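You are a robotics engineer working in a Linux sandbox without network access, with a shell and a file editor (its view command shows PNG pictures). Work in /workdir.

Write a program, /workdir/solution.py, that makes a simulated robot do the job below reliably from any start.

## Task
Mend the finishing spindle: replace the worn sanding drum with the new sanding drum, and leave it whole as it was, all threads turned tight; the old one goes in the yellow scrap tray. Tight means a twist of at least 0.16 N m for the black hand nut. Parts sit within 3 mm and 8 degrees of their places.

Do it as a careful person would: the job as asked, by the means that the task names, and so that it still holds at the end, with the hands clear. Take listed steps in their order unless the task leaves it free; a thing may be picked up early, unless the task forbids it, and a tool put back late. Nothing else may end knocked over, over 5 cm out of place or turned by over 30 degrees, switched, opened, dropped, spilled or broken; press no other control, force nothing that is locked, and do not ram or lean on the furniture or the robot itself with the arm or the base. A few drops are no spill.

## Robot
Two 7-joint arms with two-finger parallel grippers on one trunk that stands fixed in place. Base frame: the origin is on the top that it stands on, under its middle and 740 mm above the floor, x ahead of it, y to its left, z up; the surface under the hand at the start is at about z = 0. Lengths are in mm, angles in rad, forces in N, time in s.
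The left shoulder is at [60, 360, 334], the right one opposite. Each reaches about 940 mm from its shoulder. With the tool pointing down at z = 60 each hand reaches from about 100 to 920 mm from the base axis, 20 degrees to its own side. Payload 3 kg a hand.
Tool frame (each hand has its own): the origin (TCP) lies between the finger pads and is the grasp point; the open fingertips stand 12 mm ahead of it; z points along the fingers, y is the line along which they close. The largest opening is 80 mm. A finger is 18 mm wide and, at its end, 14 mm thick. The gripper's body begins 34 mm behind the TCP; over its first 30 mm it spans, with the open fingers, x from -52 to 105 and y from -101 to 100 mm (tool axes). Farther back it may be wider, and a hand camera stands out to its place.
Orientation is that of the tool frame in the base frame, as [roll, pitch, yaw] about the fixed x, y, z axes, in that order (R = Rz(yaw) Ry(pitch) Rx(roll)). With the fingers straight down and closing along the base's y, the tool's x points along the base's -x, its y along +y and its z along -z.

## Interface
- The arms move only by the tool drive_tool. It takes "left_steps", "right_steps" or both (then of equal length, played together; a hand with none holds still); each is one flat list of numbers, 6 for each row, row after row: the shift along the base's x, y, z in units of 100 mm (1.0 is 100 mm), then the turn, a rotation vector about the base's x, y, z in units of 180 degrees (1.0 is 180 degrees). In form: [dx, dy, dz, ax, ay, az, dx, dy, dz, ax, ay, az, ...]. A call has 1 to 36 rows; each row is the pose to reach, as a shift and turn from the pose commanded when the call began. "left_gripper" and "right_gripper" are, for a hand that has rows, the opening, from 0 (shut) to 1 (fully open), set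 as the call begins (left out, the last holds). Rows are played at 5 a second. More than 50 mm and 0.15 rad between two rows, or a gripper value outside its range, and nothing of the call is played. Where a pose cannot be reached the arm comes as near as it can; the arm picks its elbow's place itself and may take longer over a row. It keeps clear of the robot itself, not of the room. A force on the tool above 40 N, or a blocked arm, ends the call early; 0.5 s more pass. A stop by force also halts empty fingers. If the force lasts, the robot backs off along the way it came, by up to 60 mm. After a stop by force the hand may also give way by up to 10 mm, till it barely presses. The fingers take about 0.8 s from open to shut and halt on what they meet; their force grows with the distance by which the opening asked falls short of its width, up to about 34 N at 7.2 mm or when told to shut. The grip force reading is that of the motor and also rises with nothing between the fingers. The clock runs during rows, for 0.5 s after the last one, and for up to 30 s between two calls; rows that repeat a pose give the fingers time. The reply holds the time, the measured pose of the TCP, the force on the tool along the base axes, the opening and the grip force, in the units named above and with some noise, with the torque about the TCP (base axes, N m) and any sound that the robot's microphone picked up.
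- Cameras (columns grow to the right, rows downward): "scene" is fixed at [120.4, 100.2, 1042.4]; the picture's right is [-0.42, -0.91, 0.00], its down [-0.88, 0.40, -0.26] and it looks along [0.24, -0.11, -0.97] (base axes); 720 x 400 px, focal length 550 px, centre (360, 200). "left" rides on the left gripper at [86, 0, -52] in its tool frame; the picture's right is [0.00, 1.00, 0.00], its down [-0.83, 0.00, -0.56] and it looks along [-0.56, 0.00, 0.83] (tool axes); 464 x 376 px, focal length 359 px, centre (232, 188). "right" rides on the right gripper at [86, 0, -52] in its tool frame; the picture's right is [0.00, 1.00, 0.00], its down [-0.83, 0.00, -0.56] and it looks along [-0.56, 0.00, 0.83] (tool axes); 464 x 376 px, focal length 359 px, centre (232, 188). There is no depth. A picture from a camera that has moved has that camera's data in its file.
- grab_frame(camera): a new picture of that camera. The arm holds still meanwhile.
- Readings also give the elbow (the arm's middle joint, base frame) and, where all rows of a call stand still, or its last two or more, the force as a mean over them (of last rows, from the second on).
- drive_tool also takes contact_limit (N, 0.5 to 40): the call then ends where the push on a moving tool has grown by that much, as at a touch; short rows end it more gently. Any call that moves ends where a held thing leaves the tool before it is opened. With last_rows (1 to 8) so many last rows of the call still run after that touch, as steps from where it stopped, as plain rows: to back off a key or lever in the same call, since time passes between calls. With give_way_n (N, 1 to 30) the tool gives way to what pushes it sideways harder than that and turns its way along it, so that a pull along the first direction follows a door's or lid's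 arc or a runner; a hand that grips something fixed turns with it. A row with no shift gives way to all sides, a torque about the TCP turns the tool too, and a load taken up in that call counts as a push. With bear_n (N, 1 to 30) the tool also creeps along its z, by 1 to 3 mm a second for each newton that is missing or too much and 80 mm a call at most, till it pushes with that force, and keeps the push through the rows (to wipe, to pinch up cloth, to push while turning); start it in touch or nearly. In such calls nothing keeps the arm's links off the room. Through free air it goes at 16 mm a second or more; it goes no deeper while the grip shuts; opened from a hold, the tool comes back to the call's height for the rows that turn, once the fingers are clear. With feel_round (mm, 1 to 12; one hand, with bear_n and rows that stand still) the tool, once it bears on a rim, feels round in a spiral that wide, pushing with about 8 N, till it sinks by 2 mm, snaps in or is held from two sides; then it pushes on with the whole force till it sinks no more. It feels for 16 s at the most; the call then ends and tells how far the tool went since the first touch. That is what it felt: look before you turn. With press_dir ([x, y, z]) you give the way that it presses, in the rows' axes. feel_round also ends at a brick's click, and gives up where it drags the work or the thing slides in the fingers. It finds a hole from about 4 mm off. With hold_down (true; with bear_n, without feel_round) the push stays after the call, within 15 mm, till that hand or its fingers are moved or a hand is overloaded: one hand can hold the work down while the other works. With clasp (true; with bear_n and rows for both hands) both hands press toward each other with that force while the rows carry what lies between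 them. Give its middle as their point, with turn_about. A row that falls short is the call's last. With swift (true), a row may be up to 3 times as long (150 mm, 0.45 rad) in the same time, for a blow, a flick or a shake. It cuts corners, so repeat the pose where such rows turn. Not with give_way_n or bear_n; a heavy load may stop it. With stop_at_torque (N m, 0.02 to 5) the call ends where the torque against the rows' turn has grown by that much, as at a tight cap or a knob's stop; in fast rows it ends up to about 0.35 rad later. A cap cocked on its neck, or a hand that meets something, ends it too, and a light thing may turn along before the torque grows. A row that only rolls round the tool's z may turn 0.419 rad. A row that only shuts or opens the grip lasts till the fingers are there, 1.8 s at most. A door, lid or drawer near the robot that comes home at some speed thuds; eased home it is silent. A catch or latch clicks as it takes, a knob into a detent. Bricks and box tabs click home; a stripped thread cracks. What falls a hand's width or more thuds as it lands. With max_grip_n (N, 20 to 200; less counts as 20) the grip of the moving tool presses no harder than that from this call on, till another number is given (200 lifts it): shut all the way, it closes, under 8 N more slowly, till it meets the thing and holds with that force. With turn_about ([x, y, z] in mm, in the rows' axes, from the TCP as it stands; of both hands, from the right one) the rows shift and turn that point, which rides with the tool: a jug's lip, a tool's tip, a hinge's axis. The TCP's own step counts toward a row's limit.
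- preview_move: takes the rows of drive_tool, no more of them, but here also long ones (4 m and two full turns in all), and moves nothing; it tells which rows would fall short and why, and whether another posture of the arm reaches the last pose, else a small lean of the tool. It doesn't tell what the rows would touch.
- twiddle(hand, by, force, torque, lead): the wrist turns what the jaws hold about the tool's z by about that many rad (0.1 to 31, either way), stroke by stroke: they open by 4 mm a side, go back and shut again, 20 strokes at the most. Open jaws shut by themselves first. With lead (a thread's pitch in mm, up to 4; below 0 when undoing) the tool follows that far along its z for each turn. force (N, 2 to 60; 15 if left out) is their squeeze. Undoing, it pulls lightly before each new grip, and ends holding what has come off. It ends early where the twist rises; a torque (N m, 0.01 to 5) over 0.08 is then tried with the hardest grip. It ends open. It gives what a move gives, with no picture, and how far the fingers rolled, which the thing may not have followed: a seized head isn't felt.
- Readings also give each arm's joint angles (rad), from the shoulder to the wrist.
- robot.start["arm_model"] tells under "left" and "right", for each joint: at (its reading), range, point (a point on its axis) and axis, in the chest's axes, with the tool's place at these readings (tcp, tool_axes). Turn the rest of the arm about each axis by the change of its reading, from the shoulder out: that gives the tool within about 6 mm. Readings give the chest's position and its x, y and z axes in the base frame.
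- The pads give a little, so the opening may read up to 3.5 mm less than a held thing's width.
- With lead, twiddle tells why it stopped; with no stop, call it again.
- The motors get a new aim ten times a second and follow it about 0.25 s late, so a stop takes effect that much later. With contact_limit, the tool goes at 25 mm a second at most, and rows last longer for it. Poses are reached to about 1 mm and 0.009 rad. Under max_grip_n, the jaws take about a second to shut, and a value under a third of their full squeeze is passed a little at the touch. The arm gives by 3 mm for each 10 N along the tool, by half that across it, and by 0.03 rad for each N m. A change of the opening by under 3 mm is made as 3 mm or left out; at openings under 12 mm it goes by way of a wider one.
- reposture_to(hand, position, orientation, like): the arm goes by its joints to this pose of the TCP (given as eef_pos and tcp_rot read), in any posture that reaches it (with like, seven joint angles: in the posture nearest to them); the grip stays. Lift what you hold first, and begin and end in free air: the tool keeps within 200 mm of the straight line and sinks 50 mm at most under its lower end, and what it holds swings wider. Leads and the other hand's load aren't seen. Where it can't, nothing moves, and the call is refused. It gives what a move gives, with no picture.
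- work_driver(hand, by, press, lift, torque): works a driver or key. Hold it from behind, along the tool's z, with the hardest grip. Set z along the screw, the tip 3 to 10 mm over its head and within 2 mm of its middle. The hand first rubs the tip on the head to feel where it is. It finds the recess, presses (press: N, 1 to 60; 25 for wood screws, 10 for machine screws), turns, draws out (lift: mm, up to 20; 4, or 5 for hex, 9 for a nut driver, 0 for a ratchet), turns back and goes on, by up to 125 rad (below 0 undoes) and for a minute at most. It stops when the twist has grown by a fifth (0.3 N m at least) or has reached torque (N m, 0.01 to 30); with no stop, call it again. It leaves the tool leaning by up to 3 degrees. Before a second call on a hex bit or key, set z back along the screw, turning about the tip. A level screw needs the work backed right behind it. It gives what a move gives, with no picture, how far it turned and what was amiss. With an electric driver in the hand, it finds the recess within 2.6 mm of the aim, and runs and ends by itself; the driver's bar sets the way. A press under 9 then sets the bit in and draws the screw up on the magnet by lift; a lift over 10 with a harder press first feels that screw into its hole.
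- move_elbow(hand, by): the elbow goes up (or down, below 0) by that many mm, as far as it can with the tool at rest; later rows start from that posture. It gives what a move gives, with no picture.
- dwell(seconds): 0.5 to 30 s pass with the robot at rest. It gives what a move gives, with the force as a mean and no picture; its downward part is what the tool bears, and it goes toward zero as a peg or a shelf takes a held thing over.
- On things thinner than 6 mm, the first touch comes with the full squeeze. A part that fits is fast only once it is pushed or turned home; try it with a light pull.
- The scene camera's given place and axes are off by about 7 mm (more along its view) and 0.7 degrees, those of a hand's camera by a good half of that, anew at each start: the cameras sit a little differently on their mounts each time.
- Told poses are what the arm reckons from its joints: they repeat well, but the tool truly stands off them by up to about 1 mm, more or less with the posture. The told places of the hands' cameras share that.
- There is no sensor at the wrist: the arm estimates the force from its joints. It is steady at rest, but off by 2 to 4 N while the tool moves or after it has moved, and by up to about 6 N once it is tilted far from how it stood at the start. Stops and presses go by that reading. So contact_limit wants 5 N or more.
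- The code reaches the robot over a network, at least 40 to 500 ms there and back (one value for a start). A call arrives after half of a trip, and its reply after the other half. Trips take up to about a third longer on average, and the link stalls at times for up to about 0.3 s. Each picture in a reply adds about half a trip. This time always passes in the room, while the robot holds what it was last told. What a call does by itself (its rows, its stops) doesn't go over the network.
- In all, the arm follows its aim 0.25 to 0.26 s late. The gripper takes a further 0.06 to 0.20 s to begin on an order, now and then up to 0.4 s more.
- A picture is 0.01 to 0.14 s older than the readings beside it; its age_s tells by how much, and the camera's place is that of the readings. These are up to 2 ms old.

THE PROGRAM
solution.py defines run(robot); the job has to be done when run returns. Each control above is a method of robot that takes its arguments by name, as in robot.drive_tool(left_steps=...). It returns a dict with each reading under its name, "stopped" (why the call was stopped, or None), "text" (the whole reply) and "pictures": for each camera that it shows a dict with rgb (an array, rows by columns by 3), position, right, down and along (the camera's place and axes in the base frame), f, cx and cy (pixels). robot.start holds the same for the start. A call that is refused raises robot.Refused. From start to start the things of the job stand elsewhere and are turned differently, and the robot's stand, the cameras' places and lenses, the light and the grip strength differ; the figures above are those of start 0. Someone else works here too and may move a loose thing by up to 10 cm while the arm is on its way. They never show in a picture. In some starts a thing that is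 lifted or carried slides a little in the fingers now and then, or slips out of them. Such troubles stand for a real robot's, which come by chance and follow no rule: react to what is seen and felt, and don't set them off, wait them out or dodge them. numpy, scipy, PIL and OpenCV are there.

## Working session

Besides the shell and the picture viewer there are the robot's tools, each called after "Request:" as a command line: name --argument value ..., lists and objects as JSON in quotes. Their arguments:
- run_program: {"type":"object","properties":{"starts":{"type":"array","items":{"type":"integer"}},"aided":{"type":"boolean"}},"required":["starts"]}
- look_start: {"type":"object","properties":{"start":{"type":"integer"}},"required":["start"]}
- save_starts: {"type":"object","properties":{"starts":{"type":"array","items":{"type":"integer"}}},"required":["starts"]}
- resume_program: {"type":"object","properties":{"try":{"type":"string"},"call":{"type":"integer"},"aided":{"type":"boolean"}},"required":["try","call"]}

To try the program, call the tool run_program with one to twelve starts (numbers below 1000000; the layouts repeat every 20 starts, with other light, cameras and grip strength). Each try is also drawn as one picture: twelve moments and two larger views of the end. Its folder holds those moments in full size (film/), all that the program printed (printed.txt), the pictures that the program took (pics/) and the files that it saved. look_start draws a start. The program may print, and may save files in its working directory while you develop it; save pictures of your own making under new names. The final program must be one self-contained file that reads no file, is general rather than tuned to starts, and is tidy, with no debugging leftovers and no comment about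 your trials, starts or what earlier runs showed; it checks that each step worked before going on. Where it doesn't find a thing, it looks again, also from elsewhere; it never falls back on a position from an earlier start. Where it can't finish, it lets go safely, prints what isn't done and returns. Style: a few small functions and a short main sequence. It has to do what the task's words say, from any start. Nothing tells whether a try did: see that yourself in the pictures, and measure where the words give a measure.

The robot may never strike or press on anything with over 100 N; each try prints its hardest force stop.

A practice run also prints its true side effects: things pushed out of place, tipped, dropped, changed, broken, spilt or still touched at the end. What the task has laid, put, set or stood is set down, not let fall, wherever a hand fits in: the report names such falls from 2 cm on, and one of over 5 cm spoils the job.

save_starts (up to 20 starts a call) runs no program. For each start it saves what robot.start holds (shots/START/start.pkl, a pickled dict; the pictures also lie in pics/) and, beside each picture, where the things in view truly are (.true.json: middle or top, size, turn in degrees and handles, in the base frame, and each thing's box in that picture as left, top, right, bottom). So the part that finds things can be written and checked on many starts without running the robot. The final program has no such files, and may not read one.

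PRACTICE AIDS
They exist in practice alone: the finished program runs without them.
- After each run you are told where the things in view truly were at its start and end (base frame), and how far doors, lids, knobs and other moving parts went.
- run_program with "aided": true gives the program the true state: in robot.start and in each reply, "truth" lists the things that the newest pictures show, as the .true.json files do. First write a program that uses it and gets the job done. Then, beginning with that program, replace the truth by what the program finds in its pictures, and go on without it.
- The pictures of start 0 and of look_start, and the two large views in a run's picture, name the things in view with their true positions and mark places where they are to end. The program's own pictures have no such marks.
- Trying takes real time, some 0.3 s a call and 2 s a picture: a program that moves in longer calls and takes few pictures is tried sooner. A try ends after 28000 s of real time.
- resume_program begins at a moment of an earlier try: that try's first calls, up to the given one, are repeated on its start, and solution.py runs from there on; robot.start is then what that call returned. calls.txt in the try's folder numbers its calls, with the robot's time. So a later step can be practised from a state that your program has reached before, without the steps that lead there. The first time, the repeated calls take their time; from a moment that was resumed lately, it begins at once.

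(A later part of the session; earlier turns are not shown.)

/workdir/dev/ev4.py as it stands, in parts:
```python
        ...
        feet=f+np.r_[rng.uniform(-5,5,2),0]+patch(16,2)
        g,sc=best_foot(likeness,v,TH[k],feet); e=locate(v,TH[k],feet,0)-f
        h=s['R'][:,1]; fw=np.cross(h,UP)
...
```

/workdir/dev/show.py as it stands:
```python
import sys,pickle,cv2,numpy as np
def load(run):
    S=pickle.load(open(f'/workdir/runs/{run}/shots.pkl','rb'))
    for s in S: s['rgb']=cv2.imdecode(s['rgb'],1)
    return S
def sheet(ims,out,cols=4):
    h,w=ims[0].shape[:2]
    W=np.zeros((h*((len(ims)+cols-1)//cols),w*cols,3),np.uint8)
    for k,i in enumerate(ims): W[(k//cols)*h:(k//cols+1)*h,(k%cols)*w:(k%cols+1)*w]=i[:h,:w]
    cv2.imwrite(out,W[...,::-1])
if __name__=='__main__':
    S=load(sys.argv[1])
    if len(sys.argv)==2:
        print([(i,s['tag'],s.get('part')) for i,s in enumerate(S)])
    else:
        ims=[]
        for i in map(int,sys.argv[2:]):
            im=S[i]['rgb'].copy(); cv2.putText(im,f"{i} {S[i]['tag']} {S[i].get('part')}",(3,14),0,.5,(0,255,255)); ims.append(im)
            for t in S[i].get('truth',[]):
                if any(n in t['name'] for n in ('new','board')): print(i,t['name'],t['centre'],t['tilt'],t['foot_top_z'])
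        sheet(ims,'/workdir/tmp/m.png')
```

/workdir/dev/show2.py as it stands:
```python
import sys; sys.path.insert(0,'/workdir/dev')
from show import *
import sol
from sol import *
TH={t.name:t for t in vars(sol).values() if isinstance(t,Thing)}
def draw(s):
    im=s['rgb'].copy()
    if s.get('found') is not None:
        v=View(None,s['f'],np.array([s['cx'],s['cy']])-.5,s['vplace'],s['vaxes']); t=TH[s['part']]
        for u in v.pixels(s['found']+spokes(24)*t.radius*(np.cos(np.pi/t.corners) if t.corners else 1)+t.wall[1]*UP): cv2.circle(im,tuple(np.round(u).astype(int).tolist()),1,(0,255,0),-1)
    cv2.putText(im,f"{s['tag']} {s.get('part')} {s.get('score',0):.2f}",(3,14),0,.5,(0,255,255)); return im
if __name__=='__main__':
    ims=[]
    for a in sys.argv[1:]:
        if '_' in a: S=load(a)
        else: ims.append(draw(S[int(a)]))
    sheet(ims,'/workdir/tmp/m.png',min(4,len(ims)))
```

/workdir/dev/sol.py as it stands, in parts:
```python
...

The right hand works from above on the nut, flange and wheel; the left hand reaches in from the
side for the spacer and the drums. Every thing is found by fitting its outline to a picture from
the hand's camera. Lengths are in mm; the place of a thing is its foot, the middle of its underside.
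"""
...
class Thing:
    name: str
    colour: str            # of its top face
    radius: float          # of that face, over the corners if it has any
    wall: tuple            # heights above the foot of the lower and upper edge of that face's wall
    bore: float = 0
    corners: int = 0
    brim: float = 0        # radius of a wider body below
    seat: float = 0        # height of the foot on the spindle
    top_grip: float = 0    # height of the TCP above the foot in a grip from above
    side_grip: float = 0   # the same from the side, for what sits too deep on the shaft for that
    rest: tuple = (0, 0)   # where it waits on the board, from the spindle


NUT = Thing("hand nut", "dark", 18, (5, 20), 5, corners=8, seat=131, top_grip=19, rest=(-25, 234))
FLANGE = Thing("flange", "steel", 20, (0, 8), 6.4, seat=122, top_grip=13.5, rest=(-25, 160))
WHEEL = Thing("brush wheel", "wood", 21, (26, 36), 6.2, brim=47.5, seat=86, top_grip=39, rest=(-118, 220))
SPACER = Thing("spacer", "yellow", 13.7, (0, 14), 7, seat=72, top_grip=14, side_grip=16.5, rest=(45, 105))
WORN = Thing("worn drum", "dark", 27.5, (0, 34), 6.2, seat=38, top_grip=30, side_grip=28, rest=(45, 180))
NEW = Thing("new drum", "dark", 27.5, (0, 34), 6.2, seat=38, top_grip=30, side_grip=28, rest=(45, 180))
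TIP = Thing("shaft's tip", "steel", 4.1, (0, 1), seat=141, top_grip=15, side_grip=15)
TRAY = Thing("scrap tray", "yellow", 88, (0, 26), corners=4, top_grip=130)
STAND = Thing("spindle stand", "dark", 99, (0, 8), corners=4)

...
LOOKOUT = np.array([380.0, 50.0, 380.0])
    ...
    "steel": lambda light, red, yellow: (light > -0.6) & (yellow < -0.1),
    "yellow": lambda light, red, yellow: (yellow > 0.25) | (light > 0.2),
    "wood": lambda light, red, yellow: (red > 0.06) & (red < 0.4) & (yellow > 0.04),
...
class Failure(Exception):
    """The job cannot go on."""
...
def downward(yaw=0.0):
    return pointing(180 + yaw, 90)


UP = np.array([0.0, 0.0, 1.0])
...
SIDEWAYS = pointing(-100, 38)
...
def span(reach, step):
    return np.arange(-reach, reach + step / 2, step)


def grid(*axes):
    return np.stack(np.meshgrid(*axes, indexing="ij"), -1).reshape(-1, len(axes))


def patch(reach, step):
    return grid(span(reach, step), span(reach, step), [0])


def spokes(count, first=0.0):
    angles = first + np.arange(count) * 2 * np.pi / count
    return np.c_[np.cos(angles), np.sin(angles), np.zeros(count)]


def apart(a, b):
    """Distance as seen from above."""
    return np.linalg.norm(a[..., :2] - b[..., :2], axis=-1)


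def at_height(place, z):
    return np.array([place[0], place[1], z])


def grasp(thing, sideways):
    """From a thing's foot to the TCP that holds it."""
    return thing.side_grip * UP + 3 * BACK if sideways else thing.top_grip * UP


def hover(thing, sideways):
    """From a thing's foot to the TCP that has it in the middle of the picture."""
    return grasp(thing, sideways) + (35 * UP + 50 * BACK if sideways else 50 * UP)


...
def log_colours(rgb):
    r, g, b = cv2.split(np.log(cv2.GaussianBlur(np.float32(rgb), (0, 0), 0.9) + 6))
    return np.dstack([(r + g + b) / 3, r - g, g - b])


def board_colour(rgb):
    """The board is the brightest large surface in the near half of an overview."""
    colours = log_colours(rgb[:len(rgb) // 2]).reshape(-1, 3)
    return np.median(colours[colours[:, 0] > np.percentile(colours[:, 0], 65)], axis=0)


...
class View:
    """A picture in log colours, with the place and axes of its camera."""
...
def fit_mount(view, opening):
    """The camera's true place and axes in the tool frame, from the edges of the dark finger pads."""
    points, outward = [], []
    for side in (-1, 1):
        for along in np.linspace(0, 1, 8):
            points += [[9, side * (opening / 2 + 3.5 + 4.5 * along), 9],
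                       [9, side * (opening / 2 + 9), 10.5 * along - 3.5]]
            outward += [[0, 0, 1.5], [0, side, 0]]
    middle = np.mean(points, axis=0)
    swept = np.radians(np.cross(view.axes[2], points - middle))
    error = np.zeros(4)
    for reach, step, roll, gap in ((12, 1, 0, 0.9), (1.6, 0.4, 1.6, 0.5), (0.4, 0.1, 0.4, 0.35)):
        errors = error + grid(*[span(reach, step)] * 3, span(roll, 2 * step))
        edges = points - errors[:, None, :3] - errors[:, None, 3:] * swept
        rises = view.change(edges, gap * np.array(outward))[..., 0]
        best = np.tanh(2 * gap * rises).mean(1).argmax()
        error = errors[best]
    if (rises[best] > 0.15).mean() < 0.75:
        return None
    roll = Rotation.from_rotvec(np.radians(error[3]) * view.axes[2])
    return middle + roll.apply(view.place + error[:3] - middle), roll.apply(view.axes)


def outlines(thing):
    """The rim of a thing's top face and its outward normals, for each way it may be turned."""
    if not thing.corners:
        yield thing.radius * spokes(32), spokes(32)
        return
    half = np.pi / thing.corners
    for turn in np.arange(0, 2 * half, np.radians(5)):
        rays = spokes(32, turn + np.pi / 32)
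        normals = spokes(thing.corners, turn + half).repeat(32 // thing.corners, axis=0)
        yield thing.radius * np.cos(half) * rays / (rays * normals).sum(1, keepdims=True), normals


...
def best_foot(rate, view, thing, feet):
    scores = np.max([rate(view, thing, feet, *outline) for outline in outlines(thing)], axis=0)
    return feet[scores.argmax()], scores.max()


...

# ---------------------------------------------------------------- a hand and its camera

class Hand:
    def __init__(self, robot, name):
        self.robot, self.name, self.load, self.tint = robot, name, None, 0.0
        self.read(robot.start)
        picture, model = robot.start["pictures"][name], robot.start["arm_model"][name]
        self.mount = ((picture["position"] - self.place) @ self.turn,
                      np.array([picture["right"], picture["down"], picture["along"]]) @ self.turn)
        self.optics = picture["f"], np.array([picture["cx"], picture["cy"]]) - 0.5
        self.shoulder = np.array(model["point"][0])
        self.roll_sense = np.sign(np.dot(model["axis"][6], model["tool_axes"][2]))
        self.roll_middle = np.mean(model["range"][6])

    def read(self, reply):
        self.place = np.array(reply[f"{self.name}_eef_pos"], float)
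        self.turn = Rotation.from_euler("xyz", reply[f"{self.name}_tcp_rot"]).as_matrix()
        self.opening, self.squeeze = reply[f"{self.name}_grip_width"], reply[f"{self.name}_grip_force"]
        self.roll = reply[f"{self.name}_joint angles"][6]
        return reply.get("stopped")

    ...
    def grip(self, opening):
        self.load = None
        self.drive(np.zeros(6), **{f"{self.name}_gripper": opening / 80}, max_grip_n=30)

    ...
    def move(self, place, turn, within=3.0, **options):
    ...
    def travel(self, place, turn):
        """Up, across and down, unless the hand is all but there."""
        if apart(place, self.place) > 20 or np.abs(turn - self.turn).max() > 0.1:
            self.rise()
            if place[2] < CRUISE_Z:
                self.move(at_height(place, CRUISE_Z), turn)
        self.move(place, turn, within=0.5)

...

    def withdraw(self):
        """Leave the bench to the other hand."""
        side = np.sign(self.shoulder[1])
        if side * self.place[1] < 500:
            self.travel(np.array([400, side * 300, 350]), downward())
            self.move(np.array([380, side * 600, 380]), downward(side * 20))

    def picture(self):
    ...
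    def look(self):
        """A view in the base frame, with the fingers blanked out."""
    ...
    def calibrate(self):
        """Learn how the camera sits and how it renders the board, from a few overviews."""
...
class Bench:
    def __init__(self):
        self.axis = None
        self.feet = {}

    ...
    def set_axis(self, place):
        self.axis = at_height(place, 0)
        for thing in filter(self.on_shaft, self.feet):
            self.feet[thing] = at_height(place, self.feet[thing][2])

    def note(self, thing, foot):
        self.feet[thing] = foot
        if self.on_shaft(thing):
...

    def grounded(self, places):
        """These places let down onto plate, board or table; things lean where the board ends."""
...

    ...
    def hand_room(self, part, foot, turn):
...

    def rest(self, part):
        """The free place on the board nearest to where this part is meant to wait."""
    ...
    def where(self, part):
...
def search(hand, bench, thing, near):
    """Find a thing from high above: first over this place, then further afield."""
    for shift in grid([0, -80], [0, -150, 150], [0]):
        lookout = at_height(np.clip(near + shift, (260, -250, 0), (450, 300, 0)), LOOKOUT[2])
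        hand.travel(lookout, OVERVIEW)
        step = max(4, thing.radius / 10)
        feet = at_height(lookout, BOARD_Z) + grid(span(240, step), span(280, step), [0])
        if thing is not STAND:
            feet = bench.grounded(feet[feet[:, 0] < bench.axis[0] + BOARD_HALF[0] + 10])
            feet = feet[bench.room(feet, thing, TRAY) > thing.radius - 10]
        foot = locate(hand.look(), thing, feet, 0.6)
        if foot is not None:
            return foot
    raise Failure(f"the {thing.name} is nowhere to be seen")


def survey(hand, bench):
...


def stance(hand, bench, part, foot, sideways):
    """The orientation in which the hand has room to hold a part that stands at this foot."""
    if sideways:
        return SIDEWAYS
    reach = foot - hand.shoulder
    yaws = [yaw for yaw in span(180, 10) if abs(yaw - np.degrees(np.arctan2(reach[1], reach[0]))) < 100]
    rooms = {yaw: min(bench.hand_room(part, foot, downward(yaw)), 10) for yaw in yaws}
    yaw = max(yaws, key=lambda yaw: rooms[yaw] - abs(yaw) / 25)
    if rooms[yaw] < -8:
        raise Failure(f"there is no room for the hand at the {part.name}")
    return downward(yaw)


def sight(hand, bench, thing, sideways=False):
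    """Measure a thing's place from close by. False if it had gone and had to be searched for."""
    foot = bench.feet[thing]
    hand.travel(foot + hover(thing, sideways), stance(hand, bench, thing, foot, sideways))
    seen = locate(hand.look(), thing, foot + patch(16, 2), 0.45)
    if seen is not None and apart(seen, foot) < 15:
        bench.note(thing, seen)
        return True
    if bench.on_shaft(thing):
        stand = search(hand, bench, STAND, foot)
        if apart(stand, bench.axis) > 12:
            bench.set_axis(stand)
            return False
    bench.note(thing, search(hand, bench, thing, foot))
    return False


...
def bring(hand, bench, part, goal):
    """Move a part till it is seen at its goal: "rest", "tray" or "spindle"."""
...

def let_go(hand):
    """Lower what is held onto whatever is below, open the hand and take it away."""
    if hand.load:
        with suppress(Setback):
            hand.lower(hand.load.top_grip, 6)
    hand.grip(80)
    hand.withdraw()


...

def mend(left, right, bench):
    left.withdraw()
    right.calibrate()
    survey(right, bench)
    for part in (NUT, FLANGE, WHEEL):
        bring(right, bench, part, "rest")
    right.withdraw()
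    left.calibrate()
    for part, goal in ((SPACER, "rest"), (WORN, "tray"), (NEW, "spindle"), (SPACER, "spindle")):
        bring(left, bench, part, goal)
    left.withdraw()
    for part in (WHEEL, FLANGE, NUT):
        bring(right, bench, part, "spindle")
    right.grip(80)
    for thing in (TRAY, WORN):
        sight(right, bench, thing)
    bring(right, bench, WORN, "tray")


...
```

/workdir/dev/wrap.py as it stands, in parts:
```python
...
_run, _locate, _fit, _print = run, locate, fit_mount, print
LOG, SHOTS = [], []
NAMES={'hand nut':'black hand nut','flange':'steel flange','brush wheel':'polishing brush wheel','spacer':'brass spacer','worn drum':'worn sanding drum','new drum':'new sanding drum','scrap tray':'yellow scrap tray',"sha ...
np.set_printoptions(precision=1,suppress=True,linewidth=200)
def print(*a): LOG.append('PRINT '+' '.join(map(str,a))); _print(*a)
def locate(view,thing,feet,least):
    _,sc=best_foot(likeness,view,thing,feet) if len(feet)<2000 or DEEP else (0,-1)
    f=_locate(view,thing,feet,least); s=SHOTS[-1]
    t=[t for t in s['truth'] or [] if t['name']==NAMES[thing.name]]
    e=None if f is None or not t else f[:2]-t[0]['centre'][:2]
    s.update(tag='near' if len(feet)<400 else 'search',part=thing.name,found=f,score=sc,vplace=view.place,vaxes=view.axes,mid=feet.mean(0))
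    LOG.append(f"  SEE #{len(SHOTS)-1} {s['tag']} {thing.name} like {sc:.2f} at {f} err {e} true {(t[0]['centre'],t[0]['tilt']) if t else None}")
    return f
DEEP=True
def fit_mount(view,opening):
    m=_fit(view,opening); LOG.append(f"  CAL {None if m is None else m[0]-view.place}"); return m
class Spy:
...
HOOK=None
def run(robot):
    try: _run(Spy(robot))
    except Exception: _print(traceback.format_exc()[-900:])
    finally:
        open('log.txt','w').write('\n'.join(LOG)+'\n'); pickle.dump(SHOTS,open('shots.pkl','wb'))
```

View /workdir/tmp/m.png

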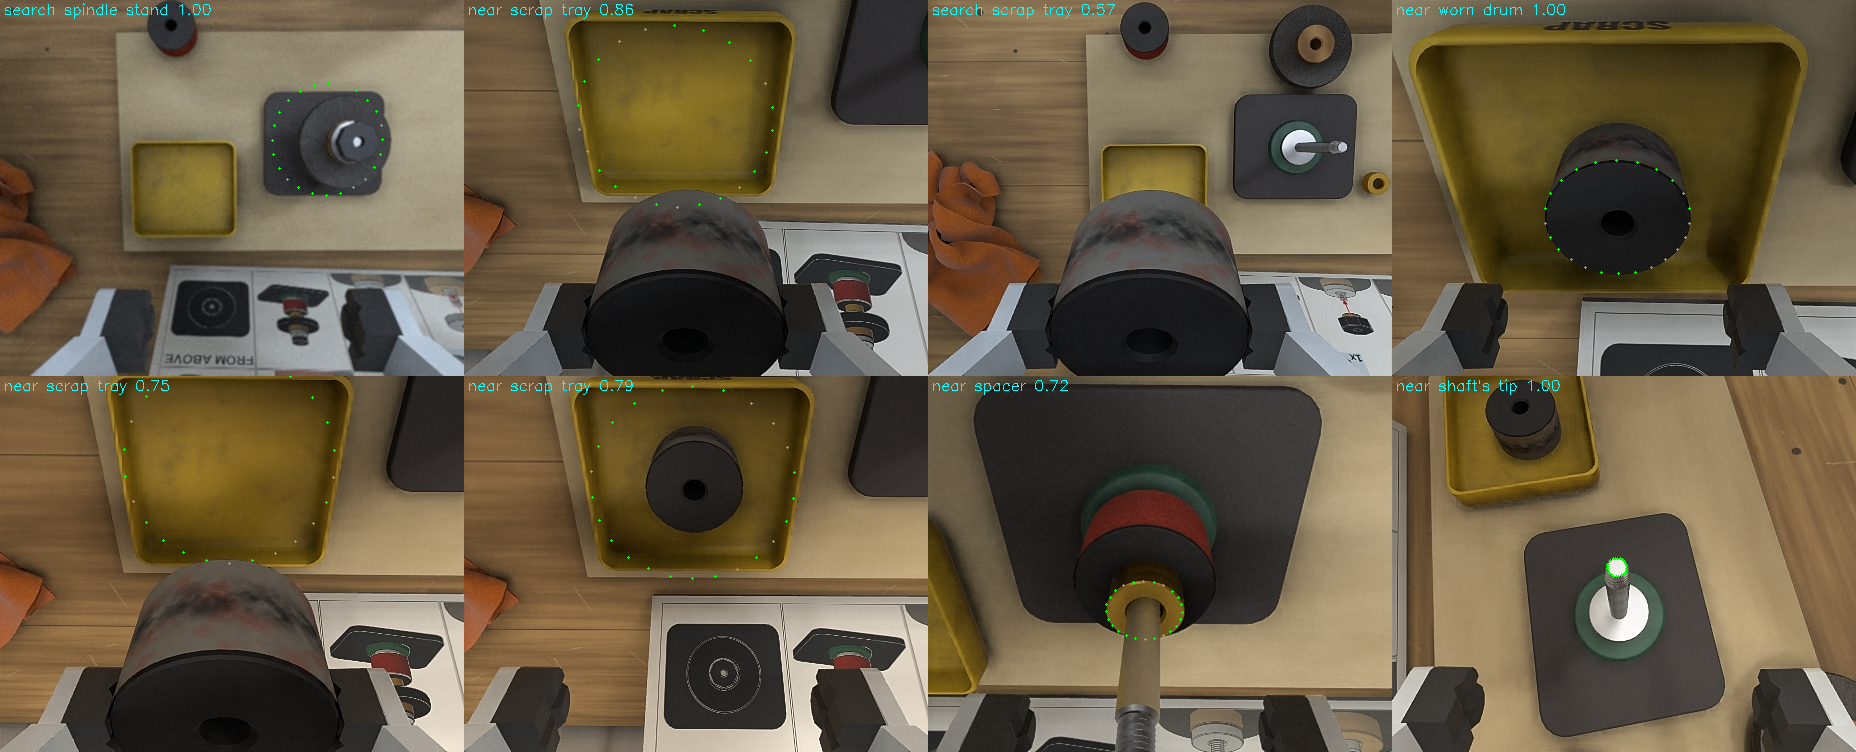

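```bash
cd /workdir; python - <<'EOF'
s=open('dev/sol.py').read()
def rep(a,b,n=1):
    global s
    assert s.count(a)>=1,a
    s=s.replace(a,b)
rep('''The right hand works from above on the nut, flange and wheel; the left hand reaches in from the
side for the spacer and the drums. Every thing is found by fitting its outline to a picture from
the hand's camera. Lengths are in mm; the place of a thing is its foot, the middle of its underside.''',
'''Nut, flange and wheel are gripped from above, the spacer and the drums from the side. The right
hand takes the wheel, which waits too near the left shoulder; the left hand does the rest. Things
are found by fitting their outlines to pictures from the hand's camera.
Lengths are in mm. The place of a thing is its foot, the middle of its underside.''')
rep('''    corners: int = 0
''','''    corners: int = 0
    oblong: float = 1      # short side over long side
''')
rep('rest=(-25, 234)','rest=(112, 215)'); rep('rest=(-25, 160)','rest=(112, 135)')
rep('"yellow", 88, (0, 26), corners=4, top_grip=130)','"yellow", 90, (0, 26), corners=4, oblong=0.92)')
rep('"dark", 99, (0, 8), corners=4)','"dark", 106, (0, 8), corners=4, oblong=0.87)')
rep('''    return grasp(thing, sideways) + (35''','''    if thing is TRAY:
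        return np.array([-22.0, 0.0, 180.0])
    return grasp(thing, sideways) + (35''')
rep('''    if not thing.corners:
        yield thing.radius * spokes(32), spokes(32)
        return
    half = np.pi / thing.corners
    for turn in np.arange(0, 2 * half, np.radians(5)):
        rays = spokes(32, turn + np.pi / 32)
        normals = spokes(thing.corners, turn + half).repeat(32 // thing.corners, axis=0)
        yield thing.radius * np.cos(half) * rays / (rays * normals).sum(1, keepdims=True), normals
''','''    if not thing.corners:
        return [(thing.radius * spokes(32), spokes(32))]
    half = np.pi / thing.corners
    rays, normals = spokes(32, np.pi / 32 - half), spokes(thing.corners).repeat(32 // thing.corners, axis=0)
    rim = thing.radius * np.cos(half) * rays / (rays * normals).sum(1, keepdims=True) * (thing.oblong, 1, 1)
    angles = np.arange(0, 180 if thing.oblong < 1 else 360 / thing.corners, 5)
    return [(turn.apply(rim), turn.apply(normals)) for turn in Rotation.from_rotvec(np.radians(angles[:, None]) * UP)]
''')
rep('''    for reach, step, roll, gap in ((12, 1, 0, 0.9), (1.6, 0.4, 1.6, 0.5), (0.4, 0.1, 0.4, 0.35)):
        errors = error + grid(*[span(reach, step)] * 3, span(roll, 2 * step))
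        edges = points - errors[:, None, :3] - errors[:, None, 3:] * swept
''','''    for reach, step, roll, gap in ((15, 1, 0, 0.9), (1.6, 0.4, 1.6, 0.5), (0.4, 0.1, 0.4, 0.35)):
        errors = error + grid(*[span(reach, step)] * 2, span(2 * reach, 2 * step), span(roll, 2 * step))
        edges = points - errors[:, None, :3] @ view.axes - errors[:, None, 3:] * swept
''')
rep('view.place + error[:3] - middle','view.place + error[:3] @ view.axes - middle')
rep('self.load, self.tint = robot, name, None, 0.0','self.load, self.tint = robot, name, None, None')
rep('''    def withdraw(self):
        """Leave the bench to the other hand."""
        side = np.sign(self.shoulder[1])
        if side * self.place[1] < 500:
            self.travel(np.array([400, side * 300, 350]), downward())
            self.move(np.array([380, side * 600, 380]), downward(side * 20))
''','''    def withdraw(self, middle):
        """Wait high up beside the work, out of the other hand's way."""
        side = np.sign(self.shoulder[1])
        waiting = np.array([400, middle[1] + side * 560, 380])
        if apart(waiting, self.place) > 30:
            self.travel(np.array([420, side * 300, 380]), downward())
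            self.move(waiting, downward(side * 20))
''')
rep('''        self.axis = None
''','''        self.axis = LOOKOUT
''')
rep('(260, -250, 0), (450, 300, 0)','(260, -150, 0), (400, 150, 0)')
rep('''    if sideways:
        return SIDEWAYS
    reach''','''    if sideways or part is TRAY:
        return SIDEWAYS if sideways else downward()
    reach''')
rep('''def let_go(hand):''','''def let_go(hand, bench):''')
rep('''    hand.grip(80)
    hand.withdraw()
''','''    hand.grip(80)
    hand.withdraw(bench.axis)
''')
i=s.index('def mend('); j=s.index('def run(')
s=s[:i]+'''def take_over(hand, other, bench):
    other.withdraw(bench.axis)
    if hand.tint is None:
        hand.calibrate()


def mend(left, right, bench):
    take_over(left, right, bench)
    survey(left, bench)
    for part, goal in ((NUT, "rest"), (FLANGE, "rest"), (WHEEL, "rest"), (SPACER, "rest"), (WORN, "tray"),
                       (NEW, "spindle"), (SPACER, "spindle"), (WHEEL, "spindle"), (FLANGE, "spindle"),
                       (NUT, "spindle")):
        hand, other = (right, left) if part is WHEEL else (left, right)
        take_over(hand, other, bench)
        bring(hand, bench, part, goal)
    left.grip(80)
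    for thing in (TRAY, WORN):
        sight(left, bench, thing)
    bring(left, bench, WORN, "tray")


'''+s[j:]
rep('let_go(hand)\n','let_go(hand, bench)\n')
open('dev/sol.py','w').write(s)
EOF
cat dev/sol.py dev/wrap.py > solution.py
cat > dev/plan.py <<'EOF'
import sys,pickle; sys.path.insert(0,'/workdir/dev')
from sol import *
np.set_printoptions(precision=2,suppress=True,linewidth=200)
class R: start=pickle.load(open('/workdir/shots/0/start.pkl','rb'))
H={n:Hand(R,n) for n in('left','right')}
for S,N in (((370,60),(296,-122)),((370,160),(296,-22)),((270,10),(147,-179)),((320,160),(183,-25)),((320,-40),(184,-216)),((370,-40),(248,-217))):
    b=Bench(); b.set_axis(np.array(S+(0,),float))
    for t in (WORN,SPACER,WHEEL,FLANGE,TIP,NUT): b.note(t,at_height(b.axis,t.seat))
    b.note(TRAY,b.axis+(55,-175,12)); b.note(NEW,b.grounded(np.array(N+(0,),float)))
    out=[]
    def st(h,p,f,side):
        T=stance(H[h],b,p,f,side); return f"{round(np.degrees(np.arctan2(-T[1,0],-T[0,0])))}/{b.hand_room(p,f,T):.0f}"
    for h,p,g,side in (('left',NUT,'rest',0),('left',FLANGE,'rest',0),('right',WHEEL,'rest',0),('left',SPACER,'rest',1),('left',WORN,'rest',1),('left',WORN,'tray',0),('left',NEW,'rest',0),('left',NEW,'s',1),('left',SPACER,'s',1),('right',WHEEL,'s',0),('left',FLANGE,'s',0),('left',NUT,'s',0)):
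        a=st(h,p,b.feet[p],side); del b.feet[p]
        f=b.rest(p) if g=='rest' else b.feet[TRAY]+4*UP if g=='tray' else at_height(b.axis,p.seat)
        out.append(f"{p.name[:5]} {a}>{st(h,p,f,side)}{(f-b.axis)[:2].round() if g=='rest' else ''}"); b.note(p,f); assert b.where(p)[0]==g[0]
    print(S,out)
EOF
python dev/plan.py; python dev/ev4.py | head -14
python - <<'EOF'
import sys; sys.path.insert(0,'/workdir/dev')
from show2 import *
np.set_printoptions(precision=1,suppress=True)
import time
for r in ('023_start0','023_start15','024_start15'):
    S=load(r)
    for s in S:
        if s['part'] in('scrap tray','spindle stand'):
            t=board_colour([x for x in S if x['arm']==s['arm']][1]['rgb'])
            v=View(log_colours(s['rgb'])-t,s['f'],np.array([s['cx'],s['cy']])-.5,s['vplace'],s['vaxes']); th=TH[s['part']]
            feet=s['mid']*[1,1,0]+12*UP+(patch(16,2) if s['tag']=='near' else patch(240,9)); t0=time.time()
            f=locate(v,th,feet,.45); T=[x for x in s['truth'] if x['name'] in('yellow scrap tray' if th is TRAY else 'spindle stand',)]
            print(r,s['tag'],th.name,round(best_foot(likeness,v,th,feet)[1],2),None if f is None or not T else f[:2]-T[0]['centre'][:2],round(time.time()-t0,1))
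EOF
```

```text
(370, 60) ['hand  0/9>0/99[112. 215.]', 'flang 0/2>0/12[112. 135.]', 'brush 0/18>0/69[-118.  110.]', 'space 80/2>80/12[ 45. 105.]', 'worn  80/-2>80/12[ 45. 180.]', 'worn  0/11>0/40', 'new d 0/34>0/11[ 45. 180.]', 'new d 80/12>80/-2', 'space 80/12>80/2', 'brush 0/69>0/18', 'flang 0/12>0/2', 'hand  0/99>0/9']
(370, 160) ['hand  0/9>0/99[112. 215.]', 'flang 0/2>0/12[112. 135.]', 'brush 0/18>0/39[-118.   10.]', 'space 80/2>80/12[ 45. 105.]', 'worn  80/-2>80/12[ 45. 180.]', 'worn  0/11>0/40', 'new d 0/34>0/11[ 45. 180.]', 'new d 80/12>80/-2', 'space 80/12>80/2', 'brush 0/39>0/18', 'flang 0/12>0/2', 'hand  0/99>0/9']
(270, 10) ['hand  0/9>0/99[112. 215.]', 'flang 0/2>0/12[112. 135.]', 'brush 0/18>0/14[-118.  160.]', 'space 80/2>80/12[ 45. 105.]', 'worn  80/-2>80/12[ 45. 180.]', 'worn  0/11>0/43', 'new d 10/14>0/11[ 45. 180.]', 'new d 80/12>80/-2', 'space 80/12>80/2', 'brush 0/14>0/18', 'flang 0/12>0/2', 'hand  0/99>0/9']
(320, 160) ['hand  0/9>0/99[112. 215.]', 'flang 0/2>0/12[112. 135.]', 'brush 0/18>0/39[-118.   10.]', 'space 80/2>80/12[ 45. 105.]', 'worn  80/-2>80/12[ 45. 180.]', 'worn  0/11>0/57', 'new d 20/18>0/11[ 45. 180.]', 'new d 80/12>80/-2', 'space 80/12>80/2', 'brush 0/39>0/18', 'flang 0/12>0/2', 'hand  0/99>0/9']
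(320, -40) ['hand  0/9>0/99[112. 215.]', 'flang 0/2>0/12[112. 135.]', 'brush 0/18>0/50[-118.  210.]', 'space 80/2>80/12[ 45. 105.]', 'worn  80/-2>80/12[ 45. 180.]', 'worn  0/11>0/56', 'new d 0/11>0/11[ 45. 180.]', 'new d 80/12>80/-2', 'space 80/12>80/2', 'brush 0/50>0/18', 'flang 0/12>0/2', 'hand  0/99>0/9']
(370, -40) ['hand  0/9>0/99[112. 215.]', 'flang 0/2>0/12[112. 135.]', 'brush 0/18>0/92[-118.  210.]', 'space 80/2>80/12[ 45. 105.]', 'worn  80/-2>80/12[ 45. 180.]', 'worn  0/11>0/42', 'new d 0/44>0/11[ 45. 180.]', 'new d 80/12>80/-2', 'space 80/12>80/2', 'brush 0/92>0/18', 'flang 0/12>0/2', 'hand  0/99>0/9']
('left', 'new', 'side', 'board')           9 mean [ 0.78 -0.09] sd [0.62 0.59] max [1.98 1.05] like 0.99 coarse 4.1
('left', 'new', 'side', 'shaft')           9 mean [0.67 0.16] sd [0.51 0.48] max [1.7  0.77] like 0.7 coarse 5.6
('left', 'new', 'top', 'board')            10 mean [-0.53 -0.  ] sd [0.79 0.72] max [1.51 1.21] like 1.0 coarse 3.1
('left', 'spacer', 'side', 'board')        9 mean [ 0.58 -0.05] sd [0.54 0.42] max [1.52 0.69] like 0.97 coarse 2.4
('left', 'spacer', 'side', 'shaft')        20 mean [ 0.65 -0.07] sd [0.41 0.52] max [1.39 1.23] like 0.84 coarse 4.6
('left', 'tip', 'side', 'cal4')            11 mean [0.1  0.04] sd [0.44 0.51] max [0.99 1.16] like 0.93 coarse 1.9
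('left', 'worn', 'side', 'shaft')          11 mean [1.01 0.  ] sd [0.72 0.48] max [2.25 0.97] like 0.69 coarse 6.8
('left', 'worn', 'top', 'board')           11 mean [-0.66 -0.09] sd [0.79 0.34] max [2.22 0.67] like 1.0 coarse 3.8
('right', 'flange', 'top', 'board')        9 mean [-0.57  0.08] sd [0.49 0.38] max [1.2  0.73] like 0.95 coarse 3.7
('right', 'flange', 'top', 'shaft')        20 mean [-0.07  0.05] sd [0.5 0.4] max [1.   0.93] like 1.0 coarse 3.5
('right', 'nut', 'top', 'board')           9 mean [0.07 0.2 ] sd [0.44 0.48] max [0.8  0.99] like 1.0 coarse 2.0
('right', 'nut', 'top', 'shaft')           20 mean [-0.17  0.06] sd [0.39 0.31] max [0.77 0.69] like 0.97 coarse 3.7
('right', 'wheel', 'top', 'board')         10 mean [-0.56  0.2 ] sd [0.58 0.47] max [1.59 1.08] like 1.0 coarse 3.1
('right', 'wheel', 'top', 'shaft')         20 mean [-0.23  0.03] sd [0.52 0.35] max [1.1 0.9] like 0.87 coarse 3.6
023_start0 search spindle stand 1.0 [2.  0.8] 1.6
023_start0 search scrap tray 1.0 [ 1.9 -0. ] 1.7
023_start0 near scrap tray 0.79 [11.2  5. ] 0.2
023_start0 near scrap tray 0.83 [ 1.2 -0.4] 0.2
023_start0 near scrap tray 0.8 [  1.6 -10.6] 0.2
023_start15 search spindle stand 1.0 [2.  1.6] 1.3
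023_start15 search scrap tray 1.0 [0.5 2.5] 1.2
023_start15 near scrap tray 1.0 [ 7.1 -5.9] 0.2
023_start15 near scrap tray 0.83 [ 8.9 -1.3] 0.2
024_start15 search spindle stand 1.0 [2.  1.5] 1.3
024_start15 search scrap tray 1.0 [0.2 2.6] 1.3
024_start15 near scrap tray 1.0 [ 7.3 -5.6] 0.2
024_start15 search scrap tray 0.69 [ 121.3 -203.8] 1.2
024_start15 search scrap tray 1.0 [1.8 1.5] 1.3
024_start15 near scrap tray 0.82 [ 8.6 -0.6] 0.2
```

```bash
cd /workdir; python - <<'EOF'
s=open('dev/sol.py').read()
def rep(a,b,n=1):
    global s
    assert s.count(a)>=1,a
    s=s.replace(a,b)
rep('(yellow > 0.25) | (light > 0.2)','(yellow > 0.25) & (red < 0.35) | (light > 0.2)')
i=s.index('def locate('); j=s.index('# ---------------------------------------------------------------- a hand and')
s=s[:i]+'''def locate(view, thing, feet):
    """The thing's exact foot near the likeliest of these feet, and how much it looks like the thing."""
    foot, score = best_foot(likeness, view, thing, feet)
    reach = 4 + thing.radius / 8
    for reach, step in ((reach, reach / 12), (0.7, 0.1)):
        foot, _ = best_foot(sharpness, view, thing, foot + patch(reach, step))
    return foot, score


'''+s[j:]
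rep('''    for shift in grid([0, -80], [0, -150, 150], [0]):''','''    finds = []
    for shift in grid([0, -80], [0, -150, 150], [0]):''')
rep('''        foot = locate(hand.look(), thing, feet, 0.6)
        if foot is not None:
            return foot
    raise Failure(f"the {thing.name} is nowhere to be seen")
''','''        finds.append(locate(hand.look(), thing, feet))
        if finds[-1][1] > 0.85:
            break
    foot, score = max(finds, key=lambda find: find[1])
    if score < 0.6:
        raise Failure(f"the {thing.name} is nowhere to be seen")
    return foot
''')
rep('''    seen = locate(hand.look(), thing, foot + patch(16, 2), 0.45)
    if seen is not None and apart(seen, foot) < 15:''','''    seen, score = locate(hand.look(), thing, foot + patch(16, 2))
    if score > 0.45 and apart(seen, foot) < 15:''')
open('dev/sol.py','w').write(s)
s=open('dev/wrap.py').read()
rep('''def locate(view,thing,feet,least):
    _,sc=best_foot(likeness,view,thing,feet) if len(feet)<2000 or DEEP else (0,-1)
    f=_locate(view,thing,feet,least); s=SHOTS[-1]''','''def locate(view,thing,feet):
    f,sc=_locate(view,thing,feet); s=SHOTS[-1]''')
rep('''    return f
DEEP''','''    return f,sc
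DEEP''')
rep("m[0]-view.place}","view.axes@(m[0]-view.place)}")
open('dev/wrap.py','w').write(s)
s=open('dev/ev4.py').read()
rep("e=locate(v,TH[k],feet,0)-f","e=locate(v,TH[k],feet)[0]-f")
open('dev/ev4.py','w').write(s)
EOF
cat dev/sol.py dev/wrap.py > solution.py; python dev/ev4.py | head -14
python - <<'EOF'
import sys; sys.path.insert(0,'/workdir/dev')
from show2 import *
np.set_printoptions(precision=1,suppress=True)
for r in ('023_start0','023_start15','024_start15'):
    S=load(r)
    for s in S:
        if s['part'] in('scrap tray','spindle stand'):
            t=board_colour([x for x in S if x['arm']==s['arm']][1]['rgb'])
            v=View(log_colours(s['rgb'])-t,s['f'],np.array([s['cx'],s['cy']])-.5,s['vplace'],s['vaxes']); th=TH[s['part']]
            feet=s['mid']*[1,1,0]+12*UP+(patch(16,2) if s['tag']=='near' else patch(240,9))
            f,sc=locate(v,th,feet); T=[x for x in s['truth'] if x['name'] in('yellow scrap tray' if th is TRAY else 'spindle stand',)]
            print(r,s['tag'],th.name,round(sc,2),None if f is None or not T else f[:2]-T[0]['centre'][:2])
EOF
```

```text
('left', 'new', 'side', 'board')           9 mean [ 0.76 -0.11] sd [0.62 0.6 ] max [1.99 1.03] like 0.99 coarse 4.1
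('left', 'new', 'side', 'shaft')           9 mean [0.61 0.36] sd [0.5  0.47] max [1.62 1.09] like 0.7 coarse 5.6
('left', 'new', 'top', 'board')            10 mean [-0.54 -0.01] sd [0.78 0.72] max [1.57 1.19] like 1.0 coarse 3.1
('left', 'spacer', 'side', 'board')        9 mean [ 0.56 -0.03] sd [0.53 0.43] max [1.46 0.76] like 0.97 coarse 2.4
('left', 'spacer', 'side', 'shaft')        20 mean [ 0.65 -0.07] sd [0.42 0.52] max [1.43 1.18] like 0.84 coarse 4.6
('left', 'tip', 'side', 'cal4')            11 mean [0.09 0.05] sd [0.43 0.53] max [1.01 1.18] like 0.93 coarse 1.9
('left', 'worn', 'side', 'shaft')          11 mean [0.68 0.4 ] sd [0.41 0.54] max [1.3  1.12] like 0.69 coarse 6.8
('left', 'worn', 'top', 'board')           11 mean [-0.66 -0.08] sd [0.78 0.36] max [2.2  0.71] like 1.0 coarse 3.8
('right', 'flange', 'top', 'board')        9 mean [-0.56  0.08] sd [0.49 0.39] max [1.15 0.75] like 0.95 coarse 3.7
('right', 'flange', 'top', 'shaft')        20 mean [-0.08  0.05] sd [0.5  0.42] max [1.01 0.99] like 1.0 coarse 3.5
('right', 'nut', 'top', 'board')           9 mean [0.06 0.2 ] sd [0.43 0.46] max [0.76 0.96] like 1.0 coarse 2.0
('right', 'nut', 'top', 'shaft')           20 mean [-0.15  0.04] sd [0.39 0.32] max [0.71 0.74] like 0.97 coarse 3.7
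('right', 'wheel', 'top', 'board')         10 mean [-0.54  0.19] sd [0.56 0.46] max [1.5  1.13] like 1.0 coarse 3.1
('right', 'wheel', 'top', 'shaft')         20 mean [-0.22  0.03] sd [0.5  0.35] max [1.11 0.91] like 0.87 coarse 3.6
023_start0 search spindle stand 1.0 [2.  0.9]
023_start0 search scrap tray 1.0 [ 2.  -0.1]
023_start0 near scrap tray 0.79 [4.1 1.5]
023_start0 near scrap tray 0.83 [ 1.2 -0.4]
023_start0 near scrap tray 0.8 [ 1.7 -1.1]
023_start15 search spindle stand 1.0 [0.5 1.7]
023_start15 search scrap tray 1.0 [0.4 0.1]
023_start15 near scrap tray 1.0 [ 1.9 -0.9]
023_start15 near scrap tray 0.83 [-0.5 -1.4]
024_start15 search spindle stand 1.0 [0.7 1.4]
024_start15 search scrap tray 1.0 [0.1 0.4]
024_start15 near scrap tray 1.0 [ 2.1 -0.7]
024_start15 search scrap tray 0.56 [3.  0.3]
024_start15 search scrap tray 1.0 [1.8 0.8]
024_start15 near scrap tray 0.82 [ 2.2 -0.7]
```

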